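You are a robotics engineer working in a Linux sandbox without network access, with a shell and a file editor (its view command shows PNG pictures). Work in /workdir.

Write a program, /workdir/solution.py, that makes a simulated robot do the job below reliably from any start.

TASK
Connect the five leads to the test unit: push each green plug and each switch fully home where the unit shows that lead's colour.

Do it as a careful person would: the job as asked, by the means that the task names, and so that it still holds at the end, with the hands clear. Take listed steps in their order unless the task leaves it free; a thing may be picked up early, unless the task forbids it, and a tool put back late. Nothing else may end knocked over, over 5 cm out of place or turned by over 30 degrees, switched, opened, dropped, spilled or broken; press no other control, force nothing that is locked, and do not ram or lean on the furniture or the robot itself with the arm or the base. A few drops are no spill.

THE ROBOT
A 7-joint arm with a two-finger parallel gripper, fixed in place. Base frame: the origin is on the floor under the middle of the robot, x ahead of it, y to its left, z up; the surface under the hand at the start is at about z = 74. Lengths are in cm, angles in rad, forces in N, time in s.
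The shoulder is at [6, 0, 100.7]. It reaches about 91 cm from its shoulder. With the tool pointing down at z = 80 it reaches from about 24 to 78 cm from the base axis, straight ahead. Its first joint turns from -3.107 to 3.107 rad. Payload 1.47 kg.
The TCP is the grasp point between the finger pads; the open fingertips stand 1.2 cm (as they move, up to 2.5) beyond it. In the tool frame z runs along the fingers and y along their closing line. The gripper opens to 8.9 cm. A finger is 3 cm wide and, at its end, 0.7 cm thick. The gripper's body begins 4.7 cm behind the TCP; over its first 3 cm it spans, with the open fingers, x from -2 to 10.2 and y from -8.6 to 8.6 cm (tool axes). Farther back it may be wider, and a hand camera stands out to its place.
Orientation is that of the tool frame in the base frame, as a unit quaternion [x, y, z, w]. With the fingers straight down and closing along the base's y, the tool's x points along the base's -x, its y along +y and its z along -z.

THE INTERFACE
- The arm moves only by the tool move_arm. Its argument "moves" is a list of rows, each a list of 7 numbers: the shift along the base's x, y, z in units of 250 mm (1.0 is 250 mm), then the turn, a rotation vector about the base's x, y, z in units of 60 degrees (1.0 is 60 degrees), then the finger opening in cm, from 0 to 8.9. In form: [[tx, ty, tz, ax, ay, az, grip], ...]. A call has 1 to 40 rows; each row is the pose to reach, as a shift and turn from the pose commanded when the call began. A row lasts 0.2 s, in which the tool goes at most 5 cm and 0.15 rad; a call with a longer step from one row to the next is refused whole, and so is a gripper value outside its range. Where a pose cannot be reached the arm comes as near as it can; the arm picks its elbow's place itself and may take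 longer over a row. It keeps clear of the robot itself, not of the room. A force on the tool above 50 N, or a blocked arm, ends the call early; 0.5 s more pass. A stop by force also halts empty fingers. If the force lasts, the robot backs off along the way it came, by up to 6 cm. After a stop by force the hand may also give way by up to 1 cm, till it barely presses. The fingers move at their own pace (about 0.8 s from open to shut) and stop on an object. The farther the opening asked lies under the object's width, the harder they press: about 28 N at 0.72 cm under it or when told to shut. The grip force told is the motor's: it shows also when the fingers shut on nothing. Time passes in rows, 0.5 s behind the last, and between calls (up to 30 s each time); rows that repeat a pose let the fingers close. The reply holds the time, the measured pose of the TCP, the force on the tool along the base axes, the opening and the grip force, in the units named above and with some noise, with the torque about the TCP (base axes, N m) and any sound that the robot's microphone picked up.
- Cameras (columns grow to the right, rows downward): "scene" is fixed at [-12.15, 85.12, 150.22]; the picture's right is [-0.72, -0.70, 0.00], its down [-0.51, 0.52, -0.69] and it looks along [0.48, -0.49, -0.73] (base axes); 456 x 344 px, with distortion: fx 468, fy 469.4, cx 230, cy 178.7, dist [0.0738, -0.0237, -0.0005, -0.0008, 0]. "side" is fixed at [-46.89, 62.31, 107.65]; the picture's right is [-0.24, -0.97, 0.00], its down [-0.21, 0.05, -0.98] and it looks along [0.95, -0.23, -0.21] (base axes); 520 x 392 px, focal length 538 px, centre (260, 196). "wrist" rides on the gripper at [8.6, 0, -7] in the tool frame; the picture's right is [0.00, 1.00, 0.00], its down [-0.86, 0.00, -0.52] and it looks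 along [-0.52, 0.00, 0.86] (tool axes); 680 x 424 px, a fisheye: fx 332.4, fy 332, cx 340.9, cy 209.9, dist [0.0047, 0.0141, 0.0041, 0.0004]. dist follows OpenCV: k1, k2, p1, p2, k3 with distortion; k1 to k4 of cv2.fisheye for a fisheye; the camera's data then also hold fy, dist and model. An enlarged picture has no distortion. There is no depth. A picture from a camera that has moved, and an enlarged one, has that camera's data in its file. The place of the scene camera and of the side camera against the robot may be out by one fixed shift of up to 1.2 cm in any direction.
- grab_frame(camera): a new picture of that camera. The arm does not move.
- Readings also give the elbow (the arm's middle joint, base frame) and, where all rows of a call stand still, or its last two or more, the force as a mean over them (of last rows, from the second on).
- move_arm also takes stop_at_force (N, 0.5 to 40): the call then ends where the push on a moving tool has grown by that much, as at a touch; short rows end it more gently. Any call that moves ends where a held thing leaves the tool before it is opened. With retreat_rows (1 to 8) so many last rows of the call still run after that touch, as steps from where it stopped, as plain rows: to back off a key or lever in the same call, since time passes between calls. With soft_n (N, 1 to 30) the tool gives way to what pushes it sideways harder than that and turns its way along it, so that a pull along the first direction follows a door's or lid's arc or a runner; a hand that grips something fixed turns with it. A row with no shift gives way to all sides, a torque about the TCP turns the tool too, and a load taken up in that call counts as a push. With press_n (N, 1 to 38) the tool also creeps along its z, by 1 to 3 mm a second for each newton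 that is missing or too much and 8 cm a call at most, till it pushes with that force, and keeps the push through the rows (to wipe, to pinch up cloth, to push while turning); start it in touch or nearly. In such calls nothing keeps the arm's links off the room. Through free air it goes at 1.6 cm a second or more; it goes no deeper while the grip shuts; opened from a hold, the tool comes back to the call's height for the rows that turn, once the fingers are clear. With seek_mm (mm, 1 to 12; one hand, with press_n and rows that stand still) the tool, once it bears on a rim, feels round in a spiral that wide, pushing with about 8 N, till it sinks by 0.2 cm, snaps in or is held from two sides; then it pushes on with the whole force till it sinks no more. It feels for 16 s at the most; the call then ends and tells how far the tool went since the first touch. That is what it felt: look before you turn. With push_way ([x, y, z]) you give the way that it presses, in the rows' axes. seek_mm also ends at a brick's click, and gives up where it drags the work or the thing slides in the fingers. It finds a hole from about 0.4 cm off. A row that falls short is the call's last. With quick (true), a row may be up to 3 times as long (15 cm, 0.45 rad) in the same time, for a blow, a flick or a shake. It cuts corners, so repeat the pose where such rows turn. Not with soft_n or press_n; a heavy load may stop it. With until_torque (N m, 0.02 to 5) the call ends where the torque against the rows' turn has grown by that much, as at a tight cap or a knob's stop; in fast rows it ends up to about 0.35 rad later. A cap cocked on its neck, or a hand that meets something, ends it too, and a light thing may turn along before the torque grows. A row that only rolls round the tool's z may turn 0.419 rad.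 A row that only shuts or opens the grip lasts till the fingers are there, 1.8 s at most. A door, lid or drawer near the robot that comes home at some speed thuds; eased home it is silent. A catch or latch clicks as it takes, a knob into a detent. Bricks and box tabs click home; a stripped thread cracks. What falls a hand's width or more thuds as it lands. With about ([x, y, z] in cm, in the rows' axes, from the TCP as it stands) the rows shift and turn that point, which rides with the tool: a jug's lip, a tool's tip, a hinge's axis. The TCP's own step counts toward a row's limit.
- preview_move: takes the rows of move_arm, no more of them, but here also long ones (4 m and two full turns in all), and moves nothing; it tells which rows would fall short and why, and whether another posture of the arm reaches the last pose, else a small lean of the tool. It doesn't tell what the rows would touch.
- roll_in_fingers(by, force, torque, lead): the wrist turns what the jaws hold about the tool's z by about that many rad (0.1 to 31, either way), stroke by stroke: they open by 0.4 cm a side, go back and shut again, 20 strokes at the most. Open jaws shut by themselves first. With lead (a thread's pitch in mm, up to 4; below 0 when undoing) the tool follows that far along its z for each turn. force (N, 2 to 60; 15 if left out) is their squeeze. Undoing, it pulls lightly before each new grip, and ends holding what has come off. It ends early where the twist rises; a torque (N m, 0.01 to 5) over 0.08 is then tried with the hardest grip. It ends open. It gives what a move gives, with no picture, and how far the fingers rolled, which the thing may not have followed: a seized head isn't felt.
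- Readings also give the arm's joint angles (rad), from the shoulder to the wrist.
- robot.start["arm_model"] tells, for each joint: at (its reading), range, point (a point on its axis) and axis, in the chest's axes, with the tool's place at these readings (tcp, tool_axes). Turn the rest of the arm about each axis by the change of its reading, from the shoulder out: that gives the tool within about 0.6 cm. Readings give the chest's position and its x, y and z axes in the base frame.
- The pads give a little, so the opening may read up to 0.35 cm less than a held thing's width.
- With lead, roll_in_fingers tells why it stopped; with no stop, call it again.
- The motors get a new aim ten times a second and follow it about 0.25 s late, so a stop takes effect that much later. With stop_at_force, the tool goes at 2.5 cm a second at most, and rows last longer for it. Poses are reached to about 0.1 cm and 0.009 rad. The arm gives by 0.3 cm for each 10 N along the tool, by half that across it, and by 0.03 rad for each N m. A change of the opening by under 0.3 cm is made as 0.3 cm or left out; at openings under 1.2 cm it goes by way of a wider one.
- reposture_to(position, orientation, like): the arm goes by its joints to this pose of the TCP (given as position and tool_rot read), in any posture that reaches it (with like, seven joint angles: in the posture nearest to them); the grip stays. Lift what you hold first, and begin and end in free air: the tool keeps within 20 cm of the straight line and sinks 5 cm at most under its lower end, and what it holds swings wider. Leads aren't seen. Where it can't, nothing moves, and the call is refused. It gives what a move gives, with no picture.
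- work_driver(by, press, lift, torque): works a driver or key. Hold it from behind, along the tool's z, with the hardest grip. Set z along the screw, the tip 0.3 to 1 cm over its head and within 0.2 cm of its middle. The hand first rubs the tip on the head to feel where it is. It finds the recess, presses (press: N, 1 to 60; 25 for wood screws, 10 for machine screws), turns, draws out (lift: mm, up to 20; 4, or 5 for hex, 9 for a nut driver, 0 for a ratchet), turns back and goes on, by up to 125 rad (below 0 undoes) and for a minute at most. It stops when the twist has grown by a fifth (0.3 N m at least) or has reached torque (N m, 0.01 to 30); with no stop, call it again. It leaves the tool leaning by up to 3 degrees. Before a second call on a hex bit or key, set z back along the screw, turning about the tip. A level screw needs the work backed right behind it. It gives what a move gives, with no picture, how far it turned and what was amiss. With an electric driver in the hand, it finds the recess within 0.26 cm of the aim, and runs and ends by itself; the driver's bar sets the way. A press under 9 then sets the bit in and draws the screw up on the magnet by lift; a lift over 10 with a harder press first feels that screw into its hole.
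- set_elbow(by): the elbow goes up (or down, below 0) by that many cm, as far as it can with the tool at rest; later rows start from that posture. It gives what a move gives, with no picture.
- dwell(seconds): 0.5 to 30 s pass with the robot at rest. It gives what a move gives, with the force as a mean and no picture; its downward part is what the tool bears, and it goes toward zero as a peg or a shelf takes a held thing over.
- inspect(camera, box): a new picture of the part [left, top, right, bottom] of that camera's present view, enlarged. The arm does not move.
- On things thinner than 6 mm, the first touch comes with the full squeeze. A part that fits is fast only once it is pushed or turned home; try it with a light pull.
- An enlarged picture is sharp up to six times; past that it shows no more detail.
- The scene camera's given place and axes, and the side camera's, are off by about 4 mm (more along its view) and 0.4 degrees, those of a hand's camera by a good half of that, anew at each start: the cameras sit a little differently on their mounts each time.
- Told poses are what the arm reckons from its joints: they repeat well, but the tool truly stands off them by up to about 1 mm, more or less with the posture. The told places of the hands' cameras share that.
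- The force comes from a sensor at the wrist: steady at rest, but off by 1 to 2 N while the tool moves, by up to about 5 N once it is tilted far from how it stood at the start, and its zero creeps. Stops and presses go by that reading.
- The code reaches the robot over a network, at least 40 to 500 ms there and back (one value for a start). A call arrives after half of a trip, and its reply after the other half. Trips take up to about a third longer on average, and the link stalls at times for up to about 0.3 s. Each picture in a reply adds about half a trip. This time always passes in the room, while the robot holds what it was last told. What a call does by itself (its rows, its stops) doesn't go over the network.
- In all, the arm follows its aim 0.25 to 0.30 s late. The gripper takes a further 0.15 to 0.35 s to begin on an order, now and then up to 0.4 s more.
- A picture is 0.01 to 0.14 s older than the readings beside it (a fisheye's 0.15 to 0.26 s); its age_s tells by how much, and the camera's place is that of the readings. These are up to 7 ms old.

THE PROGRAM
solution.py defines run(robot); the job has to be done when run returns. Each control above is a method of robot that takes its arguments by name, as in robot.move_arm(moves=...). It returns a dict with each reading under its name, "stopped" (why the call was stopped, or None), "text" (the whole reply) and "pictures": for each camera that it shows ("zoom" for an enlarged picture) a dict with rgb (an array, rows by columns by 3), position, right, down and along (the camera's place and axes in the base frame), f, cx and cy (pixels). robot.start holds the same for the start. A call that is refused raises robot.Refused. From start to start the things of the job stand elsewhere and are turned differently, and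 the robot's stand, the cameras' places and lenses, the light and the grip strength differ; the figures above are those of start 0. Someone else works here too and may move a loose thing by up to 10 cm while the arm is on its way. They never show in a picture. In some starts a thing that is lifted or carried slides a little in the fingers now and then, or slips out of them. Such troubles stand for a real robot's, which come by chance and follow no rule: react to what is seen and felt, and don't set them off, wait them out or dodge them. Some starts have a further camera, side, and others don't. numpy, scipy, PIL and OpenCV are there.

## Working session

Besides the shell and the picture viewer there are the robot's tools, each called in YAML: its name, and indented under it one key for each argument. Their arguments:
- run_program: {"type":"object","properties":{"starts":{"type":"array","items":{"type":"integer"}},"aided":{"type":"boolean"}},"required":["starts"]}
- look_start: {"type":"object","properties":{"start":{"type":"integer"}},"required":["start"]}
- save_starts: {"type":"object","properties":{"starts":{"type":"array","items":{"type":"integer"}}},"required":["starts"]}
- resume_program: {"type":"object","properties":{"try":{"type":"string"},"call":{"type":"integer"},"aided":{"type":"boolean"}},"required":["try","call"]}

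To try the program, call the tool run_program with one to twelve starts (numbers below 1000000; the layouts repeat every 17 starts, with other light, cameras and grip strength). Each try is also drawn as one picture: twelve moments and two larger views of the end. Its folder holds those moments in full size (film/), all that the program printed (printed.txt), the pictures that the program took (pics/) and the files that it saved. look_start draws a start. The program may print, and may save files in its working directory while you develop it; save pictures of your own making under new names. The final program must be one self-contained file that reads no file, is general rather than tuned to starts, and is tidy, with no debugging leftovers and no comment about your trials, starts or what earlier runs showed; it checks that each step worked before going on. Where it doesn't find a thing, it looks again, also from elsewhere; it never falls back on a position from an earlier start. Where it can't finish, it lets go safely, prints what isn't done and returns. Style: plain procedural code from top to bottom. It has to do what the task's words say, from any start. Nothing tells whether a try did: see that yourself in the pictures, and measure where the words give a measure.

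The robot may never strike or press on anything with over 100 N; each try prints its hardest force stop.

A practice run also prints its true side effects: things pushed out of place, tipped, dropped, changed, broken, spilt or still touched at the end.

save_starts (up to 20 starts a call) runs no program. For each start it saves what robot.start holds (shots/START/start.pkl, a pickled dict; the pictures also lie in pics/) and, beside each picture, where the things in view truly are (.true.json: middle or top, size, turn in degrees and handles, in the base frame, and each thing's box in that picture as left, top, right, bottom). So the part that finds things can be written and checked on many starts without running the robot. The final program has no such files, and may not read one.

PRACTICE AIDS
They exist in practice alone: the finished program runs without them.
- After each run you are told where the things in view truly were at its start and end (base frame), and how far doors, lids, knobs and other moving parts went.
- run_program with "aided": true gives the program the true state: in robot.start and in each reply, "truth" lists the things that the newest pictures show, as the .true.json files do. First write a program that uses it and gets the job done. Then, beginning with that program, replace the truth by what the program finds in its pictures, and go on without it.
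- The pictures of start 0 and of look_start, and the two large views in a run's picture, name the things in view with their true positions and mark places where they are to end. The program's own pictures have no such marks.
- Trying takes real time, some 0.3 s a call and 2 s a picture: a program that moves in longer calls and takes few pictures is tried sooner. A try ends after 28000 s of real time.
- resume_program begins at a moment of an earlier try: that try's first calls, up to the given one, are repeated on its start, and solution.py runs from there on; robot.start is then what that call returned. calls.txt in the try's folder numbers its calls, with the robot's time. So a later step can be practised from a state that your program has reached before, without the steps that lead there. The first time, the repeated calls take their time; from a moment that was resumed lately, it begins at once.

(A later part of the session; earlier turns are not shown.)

```bash
cd /workdir && cut -c1-170 runs/017_start44/log.txt; cut -c1-170 runs/017_start42/log.txt | head -75
```

```text
unit [51.15 49.66 78.1 ] 45.03 1.0 ['red', 'blue', 'yellow', 'white', 'orange', 'blue', 'red', 'white', 'yellow', 'orange'] 1.0 [-0.06 -0.29 -0.42]
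unit 9.1 [-13.7   -0.91  16.09] J [ 0.82  0.01  0.01  2.25 -0.06  0.48  0.1 ] E [-61.45  -2.94  51.79] 
survey 12.0 [-12.57  18.96  12.85] J [ 1.11  0.27  0.09  1.96 -0.23  0.65  0.58] E [-54.9    1.53  49.4 ] 
survey 14.2 [-12.56   0.01  12.84] J [ 0.82  0.14  0.02  2.15 -0.04  0.55  0.1 ] E [-57.93  -2.66  50.9 ] 
survey 16.5 [-12.53 -18.97  12.77] J [ 0.54  0.21 -0.06  2.05  0.17  0.6  -0.43] E [-56.23  -6.19  50.19] 
way 18.7 [-25.18   0.05  10.56] J [ 0.77 -0.09  0.11  2.4  -0.03  0.78  0.5 ] E [-64.43  -2.64  52.31] 
way 20.2 [-31.14  -1.96  17.6 ] J [ 0.81 -0.41  0.02  2.48 -0.02  1.01  0.45] E [-73.82  -3.13  51.61] 
way 22.6 [-31.04  -1.97  44.53] J [ 0.81 -0.31  0.02  1.61 -0.02  1.79  0.44] E [-70.85  -3.16  52.11] 
way 27.5 [-30.98  -2.08  45.54] J [ 1.08 -0.23 -0.24  1.47  0.    1.9  -1.94] E [-68.18  -4.71  52.3 ] 
way 28.9 [-30.96  -2.17  52.48] J [ 1.04 -0.01 -0.27  0.99  0.06  2.19 -1.98] E [-62.08  -3.27  51.89] 
way 31.5 [-24.22 -23.59  47.82] J [ 0.44  0.53 -0.42  0.37  0.31  2.31 -2.52] E [-49.86 -11.72  45.39] 
way 34.2 [-24.06 -15.23  38.53] J [ 0.84 -0.04 -0.35  1.51  0.04  1.68 -1.79] E [-63.3   -4.74  52.11] 
way 36.3 [-20.06  -4.11  25.55] J [ 0.92 -0.05 -0.17  1.91  0.04  1.26 -1.05] E [-63.37  -3.58  52.09] 
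way 38.3 [-12.08   3.95  10.54] J [ 0.99  0.32 -0.1   1.88  0.07  0.88 -0.53] E [-52.97  -0.68  48.69] 
way 40.1 [-6.22  3.97 10.59] J [ 1.09  0.52 -0.23  1.6   0.13  0.98  0.04] E [-48.64   1.36  45.51] 
way 43.4 [ -6.12 -22.92  10.51] J [ 0.68  0.63 -0.3   1.43  0.23  1.05 -0.44] E [-45.96  -6.83  43.31] 
  FIX elbow 44.4 [ -6.13 -22.92  10.52] J [ 0.68  0.63 -0.3   1.43  0.23  1.05 -0.44] E [-45.96  -6.83  43.31] 
      time_s: 44.4 0.01
survey 48.0 [-12.51  18.98  12.79] J [ 1.4   0.28 -0.21  1.96 -0.11  0.63  0.5 ] E [-55.72   3.51  49.29] 
survey 50.3 [-12.57  -0.03  12.83] J [ 1.12  0.14 -0.27  2.16  0.03  0.55  0.04] E [-58.01  -1.6   50.9 ] 
survey 52.5 [-12.55 -19.04  12.81] J [ 0.8   0.22 -0.33  2.05  0.28  0.61 -0.5 ] E [-55.79  -4.63  50.1 ] 
way 54.9 [-25.16   0.18  10.51] J [ 1.04 -0.09 -0.17  2.4  -0.06  0.77  0.53] E [-64.35  -3.3   52.19] 
way 56.4 [-31.17  -2.03  17.58] J [ 1.08 -0.41 -0.23  2.48 -0.14  1.02  0.56] E [-73.48  -6.34  51.5 ] 
way 58.8 [-31.13  -1.9   44.52] J [ 1.12 -0.32 -0.21  1.61 -0.09  1.79  0.52] E [-70.8  -5.6  52. ] 
way 63.7 [-30.87  -2.14  45.58] J [ 1.49 -0.26 -0.55  1.46 -0.08  1.92 -1.85] E [-67.68  -7.33  52.1 ] 
  FIX elbow 64.6 [-30.88  -2.15  45.58] J [ 1.49 -0.26 -0.55  1.46 -0.08  1.92 -1.85] E [-67.68  -7.33  52.1 ] 
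      time_s: 64.6 0.01
way 65.9 [-30.99  -2.12  52.56] J [ 1.44 -0.02 -0.65  1.    0.05  2.18 -1.97] E [-62.3   -3.52  51.99] 
  FIX elbow 66.8 [-30.98  -2.11  52.54] J [ 1.44 -0.02 -0.65  1.    0.05  2.18 -1.97] E [-62.23  -3.43  52.  ] 
      time_s: 66.8 0.02
way 69.2 [-24.09 -23.75  47.79] J [ 0.53  0.53 -0.69  0.42  0.46  2.3  -2.57] E [-50.15 -11.01  45.81] 
  FIX elbow 70.2 [-24.08 -23.71  47.77] J [ 0.51  0.55 -0.68  0.39  0.47  2.31 -2.57] E [-49.92 -11.36  45.58] 
      time_s: 70.2 0.04
way 72.2 [-24.06 -15.13  38.56] J [ 1.31 -0.06 -0.79  1.51  0.02  1.68 -1.77] E [-63.56  -5.48  52.11] 
  FIX elbow 73.2 [-24.06 -15.13  38.56] J [ 1.31 -0.06 -0.79  1.51  0.02  1.68 -1.77] E [-63.56  -5.48  52.11] 
      time_s: 73.2 0.01
way 75.2 [-20.07  -4.14  25.55] J [ 1.35 -0.07 -0.59  1.91  0.01  1.26 -1.03] E [-63.43  -4.35  52.09] 
  FIX elbow 76.1 [-20.08  -4.16  25.57] J [ 1.35 -0.07 -0.59  1.91  0.01  1.26 -1.03] E [-63.43  -4.35  52.09] 
      time_s: 76.1 0.03
way 78.3 [-12.15   3.89  10.47] J [ 1.41  0.37 -0.56  1.88  0.29  0.91 -0.68] E [-53.32   3.22  48.31] 
  FIX elbow 79.8 [-12.16   3.92  10.53] J [ 0.94  0.32 -0.04  1.88  0.05  0.89 -0.52] E [-52.96  -1.24  48.8 ] 
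      time_s: 79.8 0.06
way 81.6 [-6.12  4.02 10.48] J [ 1.01  0.52 -0.13  1.59  0.07  0.98  0.08] E [-48.29   0.46  45.51] 
way 84.2 [ -6.18 -23.03  10.58] J [ 0.59  0.61 -0.17  1.44  0.14  1.03 -0.4 ] E [-46.56  -8.13  43.59] 
  FIX elbow 85.1 [ -6.18 -23.    10.56] J [ 0.59  0.61 -0.17  1.45  0.14  1.03 -0.4 ] E [-46.48  -8.04  43.6 ] 
      time_s: 85.1 0.03
survey 88.8 [-12.55  18.98  12.83] J [ 1.27  0.28 -0.07  1.95 -0.16  0.64  0.53] E [-55.29   2.64  49.32] 
survey 91.0 [-12.56  -0.03  12.83] J [ 0.98  0.14 -0.14  2.15  0.    0.56  0.06] E [-57.91  -2.1   50.91] 
survey 93.3 [-12.54 -18.97  12.83] J [ 0.69  0.21 -0.21  2.06  0.24  0.6  -0.48] E [-56.07  -5.37  50.19] 
way 95.7 [-25.14   0.03  10.53] J [ 0.92 -0.09 -0.04  2.4  -0.04  0.78  0.52] E [-64.37  -3.    52.21] 
way 97.2 [-31.18  -1.92  17.57] J [ 0.96 -0.41 -0.12  2.48 -0.09  1.01  0.51] E [-73.76  -4.9   51.6 ] 
way 99.6 [-31.1   -1.95  44.52] J [ 0.95 -0.31 -0.08  1.61 -0.05  1.79  0.47] E [-70.91  -4.21  52.08] 
way 104.4 [-30.88  -2.18  45.54] J [ 1.33 -0.24 -0.43  1.47 -0.04  1.91 -1.89] E [-67.9   -6.23  52.2 ] 
way 105.9 [-30.96  -2.13  52.56] J [ 1.28 -0.01 -0.5   0.99  0.06  2.18 -1.97] E [-62.14  -3.35  51.99] 
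way 108.3 [-24.22 -23.75  47.77] J [ 0.5   0.52 -0.59  0.42  0.4   2.29 -2.56] E [-50.22 -11.08  45.8 ] 
way 110.3 [-23.97 -15.06  38.58] J [ 1.2  -0.05 -0.69  1.5   0.03  1.69 -1.77] E [-63.29  -5.2   52.09] 
way 112.1 [-20.13  -4.15  25.5 ] J [ 1.25 -0.07 -0.49  1.92  0.02  1.25 -1.03] E [-63.56  -4.21  52.11] 
way 114.2 [-12.06   3.92  10.49] J [ 1.32  0.36 -0.47  1.87  0.24  0.91 -0.65] E [-53.11   2.44  48.3 ] 
way 116.3 [-6.17  4.02 10.61] J [ 1.32  0.57 -0.53  1.59  0.31  1.   -0.07] E [-48.92   4.64  44.89] 
way 118.9 [ -6.19 -23.07  10.51] J [ 0.87  0.68 -0.57  1.43  0.43  1.09 -0.56] E [-44.91  -4.06  42.52] 
  FIX repost 120.4 [ -6.21 -23.04  10.5 ] J [ 0.45  0.61  0.01  1.45  0.02  1.03 -0.33] E [-47.1   -9.95  43.69] 
      time_s: 120.4 0.04
survey 124.1 [-12.57  18.98  12.88] J [ 1.03  0.28  0.18  1.95 -0.27  0.65  0.6 ] E [-54.6    0.94  49.31] 
survey 126.3 [-12.47  -0.02  12.8 ] J [ 0.74  0.14  0.11  2.15 -0.06  0.55  0.1 ] E [-57.83  -3.02  50.91] 
survey 128.5 [-12.58 -19.04  12.81] J [ 0.46  0.2   0.02  2.06  0.14  0.59 -0.41] E [-56.43  -6.54  50.2 ] 
way 130.9 [-25.19   0.08  10.56] J [ 0.69 -0.09  0.18  2.4  -0.01  0.78  0.5 ] E [-64.49  -2.44  52.2 ] 
way 132.4 [-31.15  -1.95  17.5 ] J [ 0.74 -0.41  0.08  2.49  0.01  1.    0.43] E [-73.88  -2.52  51.6 ] 
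way 134.9 [-31.1   -2.    44.53] J [ 0.7  -0.31  0.1   1.61  0.01  1.78  0.41] E [-70.99  -2.27  52.09] 
way 139.7 [-30.94  -2.11  45.56] J [ 1.03 -0.22 -0.2   1.47  0.01  1.9  -1.95] E [-68.25  -4.48  52.3 ] 
way 140.9 [-30.95  -2.09  52.52] J [ 1.   -0.01 -0.23  0.99  0.06  2.19 -1.97] E [-62.03  -3.23  51.91] 
way 143.4 [-24.21 -23.6   47.86] J [ 0.42  0.53 -0.36  0.38  0.28  2.3  -2.5 ] E [-50.   -11.7   45.41] 
way 145.4 [-23.96 -15.16  38.56] J [ 0.69 -0.03 -0.21  1.5   0.05  1.69 -1.8 ] E [-63.    -4.63  52.1 ] 
way 147.3 [-20.09  -4.09  25.53] J [ 0.78 -0.06 -0.04  1.92  0.05  1.25 -1.05] E [-63.57  -3.37  52.21] 
way 149.5 [-12.14   3.92  10.48] J [ 0.87  0.33  0.03  1.88  0.03  0.89 -0.49] E [-52.76  -1.73  48.71] 
way 151.4 [-6.17  3.96 10.57] J [ 0.99  0.51 -0.11  1.59  0.06  0.98  0.08] E [-48.36   0.08  45.6 ] 
way 154.0 [ -6.09 -22.97  10.5 ] J [ 0.58  0.61 -0.15  1.45  0.13  1.03 -0.39] E [-46.53  -8.24  43.6 ] 
  FIX repost 155.0 [ -6.1  -22.88  10.48] J [ 0.47  0.61  0.    1.45  0.02  1.02 -0.33] E [-47.1   -9.66  43.7 ] 
      time_s: 155.0 0.09
unit [56.32  4.07 78.12] 0.02 1.0 ['red', 'blue', 'yellow', 'white', 'orange', 'blue', 'red', 'white', 'yellow', 'orange'] 1.0 [-0.16 -0.29 -0.03]
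unit 10.0 [-11.79  -1.06  16.11] J [ 0.56 -0.57 -0.49  2.72 -0.54  0.58  0.48] E [-59.11 -12.36  49.79] 
survey 12.8 [-12.54  19.06  12.82] J [ 0.76 -0.16 -0.16  2.48 -0.34  0.6   0.85] E [-49.52  -4.44  52.39] 
survey 15.1 [-12.58   0.02  12.86] J [ 0.58 -0.46 -0.48  2.71 -0.44  0.59  0.44] E [-56.44 -10.96  50.88] 
survey 17.3 [-12.55 -19.03  12.77] J [ 0.49 -0.48 -0.93  2.61 -0.47  0.6  -0.07] E [-57.92 -12.87  49.99] 
way 19.5 [-25.16   0.08  10.54] J [ 0.47 -0.77 -0.3   2.91 -0.3   0.96  0.81] E [-64.65 -13.05  47.09] 
way 20.9 [-27.34  -1.61  17.56] J [ 0.44 -0.98 -0.25  2.79 -0.26  1.28  0.76] E [-69.22 -14.33  43.18] 
way 23.4 [-27.43  -1.59  44.59] J [ 0.5  -0.71 -0.16  1.86 -0.15  1.93  0.72] E [-63.22 -11.95  48.2 ] 
way 28.4 [-27.41  -1.98  45.5 ] J [ 1.38 -0.88 -0.49  1.74 -0.38  2.14 -1.18] E [-51.73 -23.74  44.89] 
way 29.9 [-27.43  -1.8   52.52] J [ 1.41 -0.66 -0.51  1.37 -0.35  2.3  -1.25] E [-50.02 -18.65  48.48] 
way 32.3 [-21.92 -26.18  47.56] J [ 1.47 -0.9  -0.76  1.21 -0.87  2.43 -1.81] E [-48.84 -24.95  43.8 ] 
way 34.1 [-23.98 -15.15  38.55] J [ 1.19 -1.08 -0.65  1.9  -0.61  2.08 -1.02] E [-56.43 -27.48  39.98] 
way 35.9 [-20.07  -4.18  25.55] J [ 1.12 -1.01 -0.74  2.37 -0.58  1.57 -0.37] E [-57.14 -26.05  41.39] 
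way 37.9 [-12.15   3.97  10.55] J [ 1.43 -0.51 -1.19  2.47 -0.59  0.91  0.05] E [-47.25 -17.06  49.18] 
way 40.0 [-6.11  4.01 10.6 ] J [ 1.78 -0.17 -1.58  2.29 -0.26  0.81  0.38] E [-44.12  -7.95  51.39] 
way 42.4 [ -6.23 -23.05  10.49] J [ 1.43 -0.42 -1.76  2.17 -0.52  0.89 -0.04] E [-47.14 -17.65  48.9 ] 
  FIX elbow 43.5 [ -6.22 -23.    10.5 ] J [ 1.57 -0.25 -1.95  2.18 -0.28  0.83 -0.2 ] E [-45.44 -13.16  50.5 ] 
      time_s: 43.5 0.05
survey 47.4 [-12.52  19.    12.81] J [ 1.05 -0.18 -0.45  2.47 -0.42  0.62  0.91] E [-48.62  -5.56  52.3 ] 
survey 49.6 [-12.62  -0.    12.76] J [ 0.82 -0.54 -0.73  2.69 -0.65  0.66  0.59] E [-55.62 -14.96  49.78] 
survey 51.8 [-12.54 -19.    12.81] J [ 0.69 -0.65 -1.11  2.58 -0.74  0.7   0.12] E [-59.51 -17.64  47.39] 
way 54.2 [-25.17   0.09  10.64] J [ 0.64 -0.81 -0.47  2.89 -0.44  1.01  0.94] E [-63.43 -16.65  46.2 ] 
  FIX elbow 55.4 [-25.14   0.13  10.63] J [ 0.32 -0.74 -0.13  2.91 -0.16  0.94  0.71] E [-65.34  -9.65  47.69] 
      time_s: 55.4 0.05
way 56.8 [-27.4   -1.67  17.61] J [ 0.29 -0.96 -0.13  2.8  -0.15  1.25  0.65] E [-70.44 -10.76  43.49] 
way 59.2 [-27.42  -1.61  44.49] J [ 0.3  -0.69 -0.07  1.87 -0.08  1.91  0.61] E [-64.23  -8.75  48.5 ] 
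way 64.0 [-27.37  -1.87  45.51] J [ 1.16 -0.8  -0.45  1.75 -0.3   2.09 -1.32] E [-55.23 -21.17  46.39] 
  FIX elbow 65.6 [-27.36  -1.88  45.51] J [ 0.54 -0.65 -0.24  1.77 -0.09  2.   -1.69] E [-61.33 -12.04  49.08] 
      time_s: 65.6 0.01
way 67.0 [-27.45  -1.9   52.52] J [ 0.56 -0.47 -0.26  1.4  -0.07  2.2  -1.71] E [-57.13  -9.86  50.98] 
way 69.5 [-21.95 -26.16  47.58] J [ 0.61 -0.31 -0.94  1.31 -0.24  2.05 -2.41] E [-52.93 -10.94  51.4 ] 
  FIX elbow 70.7 [-21.92 -26.11  47.63] J [ 0.35 -0.23 -0.8   1.32 -0.15  2.03 -2.5 ] E [-52.01  -8.66  51.99] 
      time_s: 70.7 0.08
way 72.5 [-24.   -15.14  38.48] J [ 0.18 -0.63 -0.38  1.97 -0.15  1.77 -1.66] E [-63.03  -8.36  49.18] 
way 74.3 [-20.12  -4.13  25.54] J [ 0.1  -0.64 -0.1   2.41 -0.02  1.34 -0.98] E [-63.63  -5.95  49.19] 
way 76.5 [-12.09   3.85  10.59] J [ 0.11 -0.19  0.08  2.5   0.06  0.77 -0.46] E [-50.71  -3.65  52.39] 
way 78.5 [-6.15  4.   10.57] J [ 0.07 -0.01  0.12  2.31 -0.02  0.77  0.2 ] E [-45.31  -3.09  51.9 ] 
way 81.1 [ -6.15 -23.01  10.5 ] J [-0.24  0.1  -0.18  2.18  0.06  0.81 -0.45] E [-42.63  -6.87  51.19] 
  FIX elbow 82.0 [ -6.15 -22.97  10.51] J [-0.24  0.1  -0.18  2.18  0.06  0.81 -0.45] E [-42.63  -6.87  51.19] 
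      time_s: 82.0 0.04
survey 85.6 [-12.59  19.04  12.8 ] J [ 0.11 -0.18  0.49  2.48 -0.16  0.59  0.72] E [-51.32  -1.66  52.29] 
survey 87.8 [-12.49  -0.07  12.84] J [ 0.05 -0.42  0.07  2.72 -0.01  0.53  0.12] E [-57.42  -4.06  51.49] 
survey 90.1 [-12.59 -18.96  12.78] J [-0.06 -0.33 -0.36  2.63  0.01  0.54 -0.43] E [-55.21  -5.67  51.87] 
way 92.3 [-25.21   0.06  10.5 ] J [ 0.   -0.76  0.2   2.92  0.13  0.93  0.47] E [-66.72  -3.05  47.4 ] 
way 93.7 [-27.4   -1.56  17.64] J [-0.02 -0.96  0.13  2.8   0.09  1.24  0.43] E [-71.42  -2.97  43.59] 
way 96.1 [-27.36  -1.7   44.52] J [-0.06 -0.69  0.09  1.87  0.04  1.91  0.43] E [-64.92  -2.76  48.48] 
way 101.2 [-27.38  -1.88  45.5 ] J [ 0.74 -0.68 -0.32  1.77 -0.16  2.02 -1.58] E [-60.04 -15.14  48.49] 
way 102.6 [-27.43  -1.82  52.55] J [ 0.76 -0.5  -0.35  1.39 -0.13  2.22 -1.63] E [-56.03 -11.96  50.7 ] 
way 105.0 [-21.91 -26.16  47.63] J [ 0.9  -0.47 -1.    1.29 -0.39  2.1  -2.24] E [-53.54 -15.17  50.  ] 
way 106.8 [-24.09 -15.1   38.51] J [ 0.54 -0.74 -0.54  1.96 -0.3   1.83 -1.46] E [-63.02 -14.86  47.3 ] 
way 108.7 [-20.02  -4.17  25.51] J [ 0.43 -0.68 -0.35  2.4  -0.17  1.36 -0.82] E [-62.92 -11.75  48.38] 
way 110.7 [-12.11   3.93  10.55] J [ 0.45 -0.19 -0.25  2.51 -0.04  0.77 -0.37] E [-50.35  -5.56  52.27] 
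way 112.7 [-6.13  3.98 10.62] J [ 0.41 -0.   -0.22  2.3  -0.02  0.78  0.2 ] E [-45.22  -3.16  51.91] 
way 115.1 [ -6.23 -23.02  10.5 ] J [ 0.07  0.11 -0.5   2.18  0.11  0.81 -0.49] E [-42.31  -5.96  51.19] 
  FIX repost 116.5 [ -6.25 -23.06  10.5 ] J [-0.36  0.1  -0.06  2.19  0.04  0.81 -0.45] E [-42.92  -7.16  51.27] 
      time_s: 116.5 0.04
survey 120.2 [-12.56  19.05  12.84] J [-0.   -0.2   0.6   2.48 -0.1   0.57  0.68] E [-51.83  -1.07  52.18] 
survey 122.4 [-12.54   0.01  12.75] J [-0.03 -0.42  0.16  2.73  0.06  0.53  0.08] E [-57.52  -3.06  51.49] 
survey 124.6 [-12.57 -19.01  12.81] J [-0.19 -0.31 -0.23  2.62  0.09  0.55 -0.48] E [-54.63  -4.46  52.08] 
way 126.8 [-25.17   0.15  10.54] J [-0.07 -0.77  0.28  2.91  0.2   0.94  0.42] E [-66.93  -1.55  47.2 ] 
way 128.2 [-27.4   -1.66  17.61] J [-0.09 -0.97  0.18  2.8   0.13  1.25  0.38] E [-71.43  -1.15  43.37] 
way 130.7 [-27.41  -1.65  44.52] J [-0.13 -0.7   0.12  1.87  0.06  1.91  0.39] E [-65.01  -1.55  48.41] 
way 135.7 [-27.37  -1.83  45.55] J [ 0.67 -0.67 -0.3   1.77 -0.14  2.01 -1.62] E [-60.42 -14.06  48.69] 
way 137.1 [-27.44  -1.87  52.58] J [ 0.69 -0.49 -0.31  1.4  -0.12  2.21 -1.66] E [-56.45 -11.27  50.78] 
way 139.5 [-21.91 -26.24  47.56] J [ 0.79 -0.4  -1.    1.3  -0.32  2.08 -2.32] E [-53.32 -13.37  50.7 ] 
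  FIX repost 141.2 [-21.92 -26.23  47.51] J [-0.02 -0.17 -0.54  1.32 -0.06  2.02 -2.58] E [-50.83  -6.76  52.18] 
      time_s: 141.2 0.05
way 143.1 [-23.98 -15.14  38.58] J [-0.09 -0.58 -0.22  1.97 -0.07  1.75 -1.78] E [-62.12  -4.14  49.88] 
way 144.9 [-20.15  -4.16  25.53] J [-0.13 -0.64  0.07  2.41  0.1   1.34 -1.11] E [-63.43  -1.95  49.19] 
way 146.9 [-12.06   3.97  10.57] J [-0.15 -0.19  0.35  2.5   0.12  0.78 -0.49] E [-50.82  -2.15  52.29] 
way 149.0 [-6.19  3.91 10.55] J [-0.21 -0.01  0.39  2.31 -0.02  0.77  0.2 ] E [-45.31  -3.04  51.9 ] 
way 151.7 [ -6.12 -23.    10.54] J [-0.48  0.1   0.07  2.18  0.03  0.8  -0.43] E [-43.02  -7.47  51.2 ] 
  FIX repost 152.7 [ -6.12 -23.    10.54] J [-0.48  0.1   0.07  2.18  0.03  0.8  -0.43] E [-43.02  -7.47  51.2 ] 
      time_s: 152.7 0.0
```

```bash
cd /workdir && grep '!!' runs/016*/log.txt | grep -v start42 | cut -c1-200; for d in runs/016*; do echo $d $(grep -c CONNECT $d/log.txt) $(grep -c DRAW $d/log.txt) $(grep -c LIFT $d/log.txt) $(grep '^#' $d/log.txt | tail -1); done; python3 t_r.py runs/016_start45; grep -h push runs/016*/log.txt | grep -v ' S' | cut -c1-300
```

```text
runs/016_start44/log.txt:    !! stopped 685.6 [-22.84 -37.37  14.42] F [-1.2, 0.5, 0.3] w 1.41 16: the force on the tool changed by as 
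runs/016_start45/log.txt:    !! stopped 976.1 [-10.04  22.01   4.16] F [-0.3, -1.7, 0.3] w 1.39 11: the force on the tool changed by as 
runs/016_start45/log.txt:    !! stopped 1017.0 [-16.56  13.96   0.65] F [3.2, 0.2, 0.5] w 1.45 11: the force on the tool changed by as 
runs/016_start34 10 6 3 #17 call 577 t 1000 in: Rp 0.85 Bp 0.83 Yp 0.83 Wp 0.81 Op 0.80 Bs 0.84 Rs 0.82 Ws 0.78 Ys 0.78 Os 0.76 | lost: []
runs/016_start35 13 9 4 #23 call 711 t 1353 in: Rp 0.80 Bp 0.78 Yp 0.77 Wp 0.80 Op 0.78 Bs 0.85 Rs 0.81 Ws 0.85 Ys 0.80 Os 0.83 | lost: []
runs/016_start38 9 7 5 #18 call 617 t 1165 in: Rp 0.82 Bp 0.80 Yp 0.79 Wp 0.76 Op 0.77 Bs 0.83 Ws 0.85 Ys 0.81 Os 0.81 | lost: ['Rs']
runs/016_start41 10 6 3 #17 call 581 t 993 in: Rp 0.81 Bp 0.80 Yp 0.79 Wp 0.84 Op 0.83 Bs 0.82 Rs 0.84 Ws 0.82 Ys 0.81 Os 0.82 | lost: []
runs/016_start42 14 11 4 #26 call 764 t 1421 in: Rp 0.82 Bp 0.80 Yp 0.78 Wp 0.85 Op 0.83 Bs 0.88 Rs 0.83 Ws 0.88 Ys 0.85 | lost: []
runs/016_start43 10 8 5 #19 call 657 t 1214 in: Rp 0.80 Bp 0.79 Yp 0.76 Wp 0.80 Op 0.79 Bs 0.85 Rs 0.81 Ws 0.85 Ys 0.82 Os 0.81 | lost: []
runs/016_start44 14 8 9 #23 call 932 t 1769 in: Rp 0.82 Bp 0.81 Yp 0.79 Wp 0.81 Bs 0.86 Rs 0.81 Ws 0.84 Ys 0.81 Os 0.80 | lost: []
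runs/016_start45 11 7 2 #19 call 605 t 1095 in: Rp 0.73 Bp 0.81 Yp 0.80 Wp 0.81 Op 0.79 Bs 0.85 Rs 0.79 Ws 0.80 Ys 0.79 Os 0.78 | lost: []
runs/016_start46 11 6 5 #18 call 639 t 1274 in: Rp 0.84 Bp 0.83 Yp 0.80 Wp 0.80 Op 0.82 Bs 0.85 Rs 0.80 Ws 0.82 Ys 0.79 Os 0.81 | lost: []
runs/016_start47 11 5 5 #17 call 612 t 1288 in: Rp 0.85 Bp 0.83 Yp 0.82 Wp 0.84 Op 0.83 Bs 0.80 Rs 0.83 Ws 0.89 Ys 0.82 Os 0.85 | lost: []
runs/016_start49 13 6 5 #20 call 663 t 1510 in: Rp 0.84 Bp 0.85 Yp 0.82 Wp 0.81 Op 0.80 Bs 0.84 Rs 0.81 Ws 0.78 Ys 0.77 Os 0.77 | lost: []
runs/016_start50 14 8 5 #24 call 734 t 1338 in: Rp 0.80 Bp 0.80 Yp 0.78 Wp 0.82 Op 0.81 Bs 0.85 Rs 0.80 Ws 0.86 Ys 0.82 Os 0.84 | lost: []
    push (-4.32|0 0 0) (-4.14|0 -0 0) (-3.98|-0 -0 0) (-3.92|0 -0 0) (-3.91|0 -0 0) (-3.71|0 -0 0) (-3.73|0 -0 0) (-3.61|0 -0 0) (-3.48|0 0 0) (-3.50|0 -0 0) (-3.38|-0 -0 0) (-3.38|-0 -0 0) (-3.31|-0 -0 0) (-3.31|0 0 0) (-3.18|-0 -0 0) (-3.06|0 0 0) (-3.06|0 0 0) (-2.90|0 -0 0) (-2.75|0 -0 0) (-2.75
    push (-2.42|0 0 0) (-2.15|-0 0 -0) (-2.05|-0 0 -0) (-1.87|-0 0 -0) (-1.76|-0 0 -0) (-1.77|-0 0 -0) (-1.73|-0 -0 -0) (-1.73|-0 -0 -0) (-1.73|-0 -0 -0) (-1.62|-0 -0 -0) (-1.51|-0 0 -0) (-1.50|-0 -0 -0) (-1.36|-0 -0 -0) (-1.36|-0 -0 -0) (-1.21|-0 -0 0) (-1.22|-0 -0 0) (-1.06|-0 -0 -0) (-1.05|-0 -0 
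    push (-0.64|0 0 0) (-0.47|0 0 -0) (-0.30|-0 0 -0) (-0.19|0 -0 -0) (-0.18|0 -0 -0) (-0.08|-0 0 -0) (0.01|-0 0 0) (0.00|-0 0 -0) (0.13|0 0 -0) (0.13|0 0 0) (0.16|0 0 0) (0.17|0 -0 -0) (0.29|-0 -0 -0) (0.37|-0 0 -0) (0.46|0 0 -0) (0.47|0 0 -0) (0.48|-0 -0 -0) (0.49|-0 -0 -0) (0.54|0 -0 0) (0.54|0 -
    push (0.86|0 0 0) (1.05|-1 -0 -0) (1.05|-5 1 1) (1.04|-6 1 -0) (1.04|-12 1 1) (1.04|-12 1 1) (1.03|-14 -0 2) (1.03|-13 -0 1) (1.04|-16 -1 1) (1.04|-16 -1 1) (1.07|-18 -0 1) (1.07|-22 -1 1) (1.07|-21 -1 1) (1.07|-23 -2 1) (1.08|-22 -2 1) (1.06|-25 -2 2) (1.08|-26 -1 1) (1.07|-28 -1 1) (1.07|-29 1
```

View /workdir/tmp/a.png

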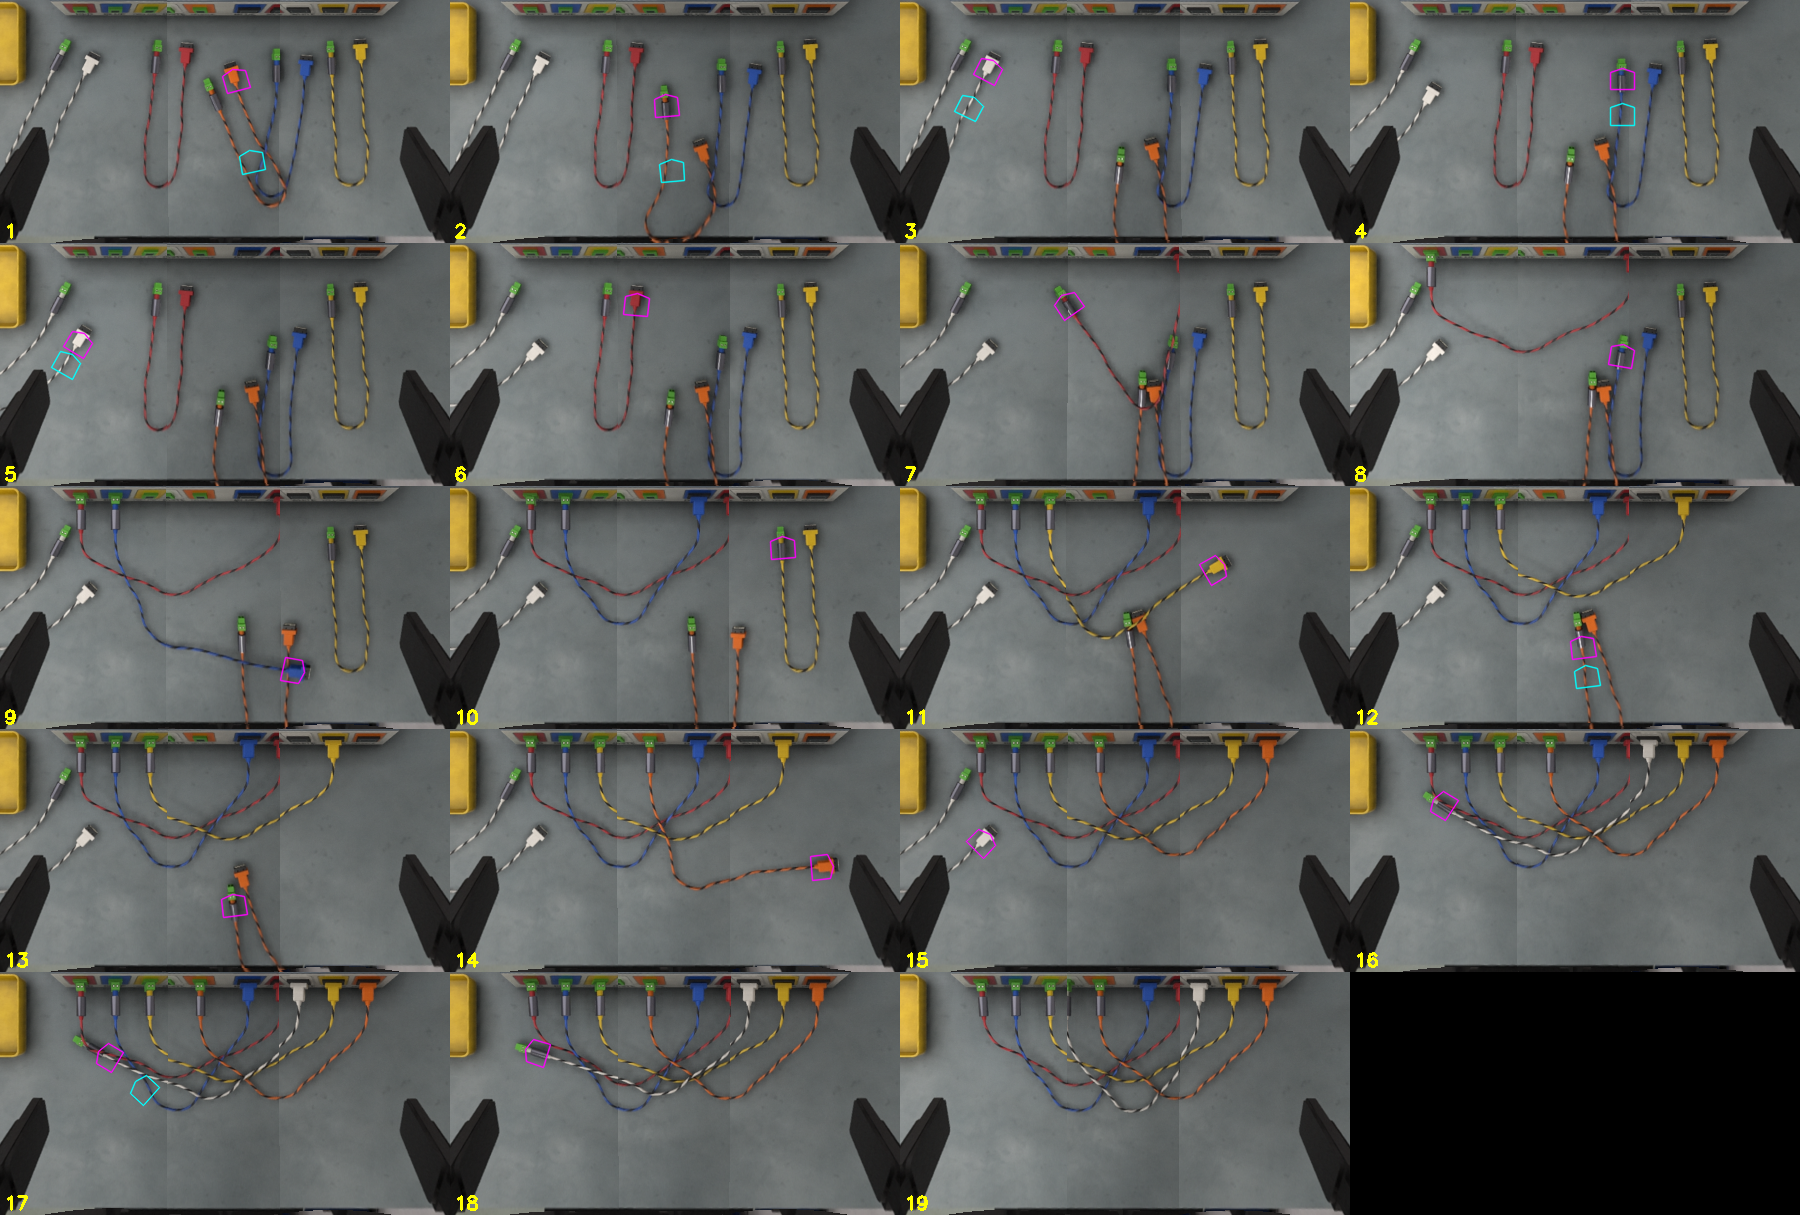

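```bash
cd /workdir && python3 - <<'E'
import re,glob,numpy as np
R=[]
for f in sorted(glob.glob('runs/01[3-6]*/log.txt')+glob.glob('runs/01[3-5]*/printed.txt')):
    for l in open(f):
        m=re.match(r'\s+held (\S+) \[(.*?)\] \[(.*?)\]',l)
        if m:
            v=[float(m[1])]+[float(x) for x in (m[2]+' '+m[3]).split()]
            R.append(v)
            if v[0]<0.8 or max(map(abs,v[1:4]))>0.45 or max(map(abs,v[4:]))>9: print(f[5:17],v)
R=np.array(R); print(len(R), np.percentile(np.abs(R),[50,90,99],axis=0).round(2))
E
grep -l 'left the tool\|slip' runs/*/log.txt runs/*/printed.txt; for s in 35 46 47 49 50; do echo $s; grep -v 'seat\|loose\|order\|LIFT\|push' runs/016_start$s/log.txt | awk '/^#/{if(c&&!h)print b; b="";c=0;h=0} {b=b"\n"substr($0,1,150)} /CONNECT/{c=1} /held/{h=1}'; done
```

```text
016_start44/ [0.25, 0.01, -0.07, -0.2, 0.55, -2.62, 5.53]
016_start44/ [0.33, 0.04, -0.07, -0.08, 0.07, -1.83, 2.04]
016_start44/ [0.37, -0.08, 0.12, 0.6, 0.8, 11.63, -1.18]
016_start44/ [0.33, -0.25, 0.06, 0.57, 0.34, 11.5, 4.4]
016_start45/ [1.0, -0.58, 0.13, -0.01, 0.14, 2.34, 0.16]
187 [[0.99 0.05 0.04 0.09 0.24 0.3  0.32]
 [1.   0.12 0.11 0.15 0.99 1.65 1.62]
 [1.   0.25 0.2  0.35 1.96 4.81 5.56]]
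runs/010_start3/printed.txt
runs/012_start6/printed.txt
runs/014_start21/printed.txt
35

#14 call 430 t 841 in: Rp 0.81 Bp 0.80 Op 0.79 Rs 0.82 Os 0.85 | lost: []
   Bs score 1.0 share 1.0 [-27.45  -9.29  -3.51] [-107.55    0.78    0.06]
    CONNECT Bs call 433 behind 3.25 clutter 0.0
    down 856.7 [-27.26  -9.19  -0.71] F [0.3, -0.3, -0.3] w 2.64 8: the force on the tool changed by as m
    grip 858.9 [-27.26  -9.19  -0.58] F [-0.5, 0.1, 3.2] w 0.0 

#15 call 446 t 872 in: Rp 0.80 Bp 0.79 Op 0.79 Rs 0.82 Os 0.84 | lost: []
   Bs score 1.0 share 1.0 [-27.24  -9.25  -3.53] [-106.22    0.88    0.06]
    CONNECT Bs call 449 behind 3.25 clutter 0.05
    down 890.4 [-26.94  -9.19  -0.63] F [0.2, -0.4, 0.4] w 2.57 8: the force on the tool changed by as m

#21 call 656 t 1263 in: Rp 0.80 Bp 0.79 Yp 0.77 Wp 0.81 Op 0.79 Bs 0.83 Rs 0.83 Ws 0.85 Os 0.83 | lost: []
   Ys score 1.0 share 0.99 [-19.01 -16.2   -3.43] [-84.39   0.21  -0.1 ]
    CONNECT Ys call 659 behind 3.25 clutter 0.0
    down 1279.3 [-18.84 -16.03  -0.67] F [-0.1, -0.1, -0.2] w 2.57 8: the force on the tool changed by as m
    grip 1281.5 [-18.83 -16.06  -0.58] F [-0.5, -0.3, 2.8] w 0.0 
46

#8 call 194 t 411 in: Wp 0.81 | lost: []
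   Ws score 0.99 share 0.79 [-20.38 -25.88  -3.2 ] [-85.87  -9.77   0.62]
    CONNECT Ws call 197 behind 3.25 clutter 0.0
    down 430.8 [-20.56 -25.68  -1.1 ] F [0.8, -0.1, 0.6] w 2.64 
    grip 433.0 [-20.56 -25.68  -1.09] F [0.6, 0.2, 0.5] w 2.44 
47

#13 call 459 t 980 in: Rp 0.84 Bp 0.83 Yp 0.83 Op 0.85 Bs 0.70 Rs 0.85 Ys 0.79 | lost: []
   Os score 1.0 share 1.0 [-20.29 -24.76  -3.43] [-85.42  -0.09  -0.13]
    CONNECT Os call 462 behind 3.25 clutter 0.0
    down 998.4 [-20.15 -24.64  -0.71] F [0.0, 0.1, 0.4] w 2.55 7: the force on the tool changed by as m
    grip 1001.0 [-20.14 -24.66  -0.6 ] F [0.0, 0.0, 1.8] w 0.0 
49

#5 call 132 t 315 in: Rp 0.88 | lost: []
   Rs score 0.97 share 0.96 [-25.56  -5.06  -3.06] [-96.83  -6.67   4.57]
    CONNECT Rs call 135 behind 3.25 clutter 0.0
    down 337.0 [-25.32  -4.85  -1.08] F [0.3, -0.5, 1.0] w 2.61 
    grip 339.7 [-25.32  -4.85  -1.05] F [0.7, 0.0, 0.8] w 1.72 

#9 call 264 t 613 in: Rp 0.89 Bp 0.89 Rs 0.83 | lost: []
   Bs score 1.0 share 0.96 [-23.94 -11.46  -3.33] [-75.99  -4.14  -0.53]
    CONNECT Bs call 267 behind 3.25 clutter 0.0
    down 634.1 [-23.86 -11.31  -1.17] F [0.3, -0.1, 0.5] w 2.65 
    grip 636.5 [-23.83 -11.3   -1.15] F [0.6, 0.2, 0.7] w 2.42 

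#18 call 603 t 1394 in: Rp 0.86 Bp 0.86 Yp 0.84 Wp 0.79 Op 0.79 Bs 0.84 Rs 0.82 Ys 0.77 Os 0.78 | lost: []
   Ws score 1.0 share 0.99 [-18.76 -21.11  -3.54] [-81.14   0.33   0.04]
    CONNECT Ws call 606 behind 3.25 clutter 0.0
    down 1414.1 [-18.55 -20.98  -0.7 ] F [0.1, -0.5, 0.6] w 2.61 8: the force on the tool changed by as m
    grip 1416.9 [-18.55 -20.99  -0.65] F [-0.3, -0.6, 1.6] w 0.0 
50

#13 call 380 t 725 in: Rp 0.82 Bp 0.83 Wp 0.82 Ws 0.85 | lost: []
   Bs score 1.0 share 0.99 [-28.28 -10.21  -3.5 ] [-102.04    0.3    -0.09]
    CONNECT Bs call 383 behind 3.25 clutter 0.0
    down 741.2 [-28.06 -10.13  -0.76] F [0.0, -0.1, 0.2] w 2.59 8: the force on the tool changed by as m
    grip 743.6 [-28.   -10.15  -0.61] F [-0.4, -0.5, 3.7] w 0.0 

#14 call 398 t 756 in: Rp 0.80 Bp 0.80 Wp 0.82 Ws 0.86 | lost: []
   Bs score 0.99 share 0.99 [-28.07 -10.16  -3.46] [-102.46    0.29   -0.12]
    CONNECT Bs call 401 behind 3.25 clutter 0.05
    down 770.5 [-27.8  -10.03  -0.73] F [-0.4, -0.6, 0.8] w 2.56 7: the force on the tool changed by as m
    grip 772.7 [-27.76 -10.03  -0.63] F [-0.8, -0.9, 3.3] w 0.0 

#15 call 414 t 785 in: Rp 0.81 Bp 0.80 Wp 0.82 Ws 0.85 | lost: []
   Rs score 0.97 share 1.0 [-13.94 -10.16  -3.32] [-79.17  -4.41  -0.22]
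    CONNECT Rs call 417 behind 3.25 clutter 0.0
    down 799.3 [-13.71  -9.99  -1.07] F [-0.2, -0.2, 0.4] w 2.59 
    grip 801.4 [-13.76  -9.99  -1.1 ] F [0.4, -0.1, 0.6] w 2.4 

#18 call 492 t 910 in: Rp 0.78 Bp 0.78 Wp 0.82 Rs 0.79 Ws 0.81 | lost: []
   Bs score 1.0 share 1.0 [-26.65  -4.33  -3.49] [-97.56   0.34  -0.08]
    CONNECT Bs call 495 behind 3.25 clutter 0.0
    down 926.1 [-26.34  -4.27  -0.67] F [-0.4, -0.4, 0.4] w 2.56 8: the force on the tool changed by as m
    grip 928.4 [-26.34  -4.28  -0.62] F [-0.6, -0.5, 2.2] w 0.0 
```

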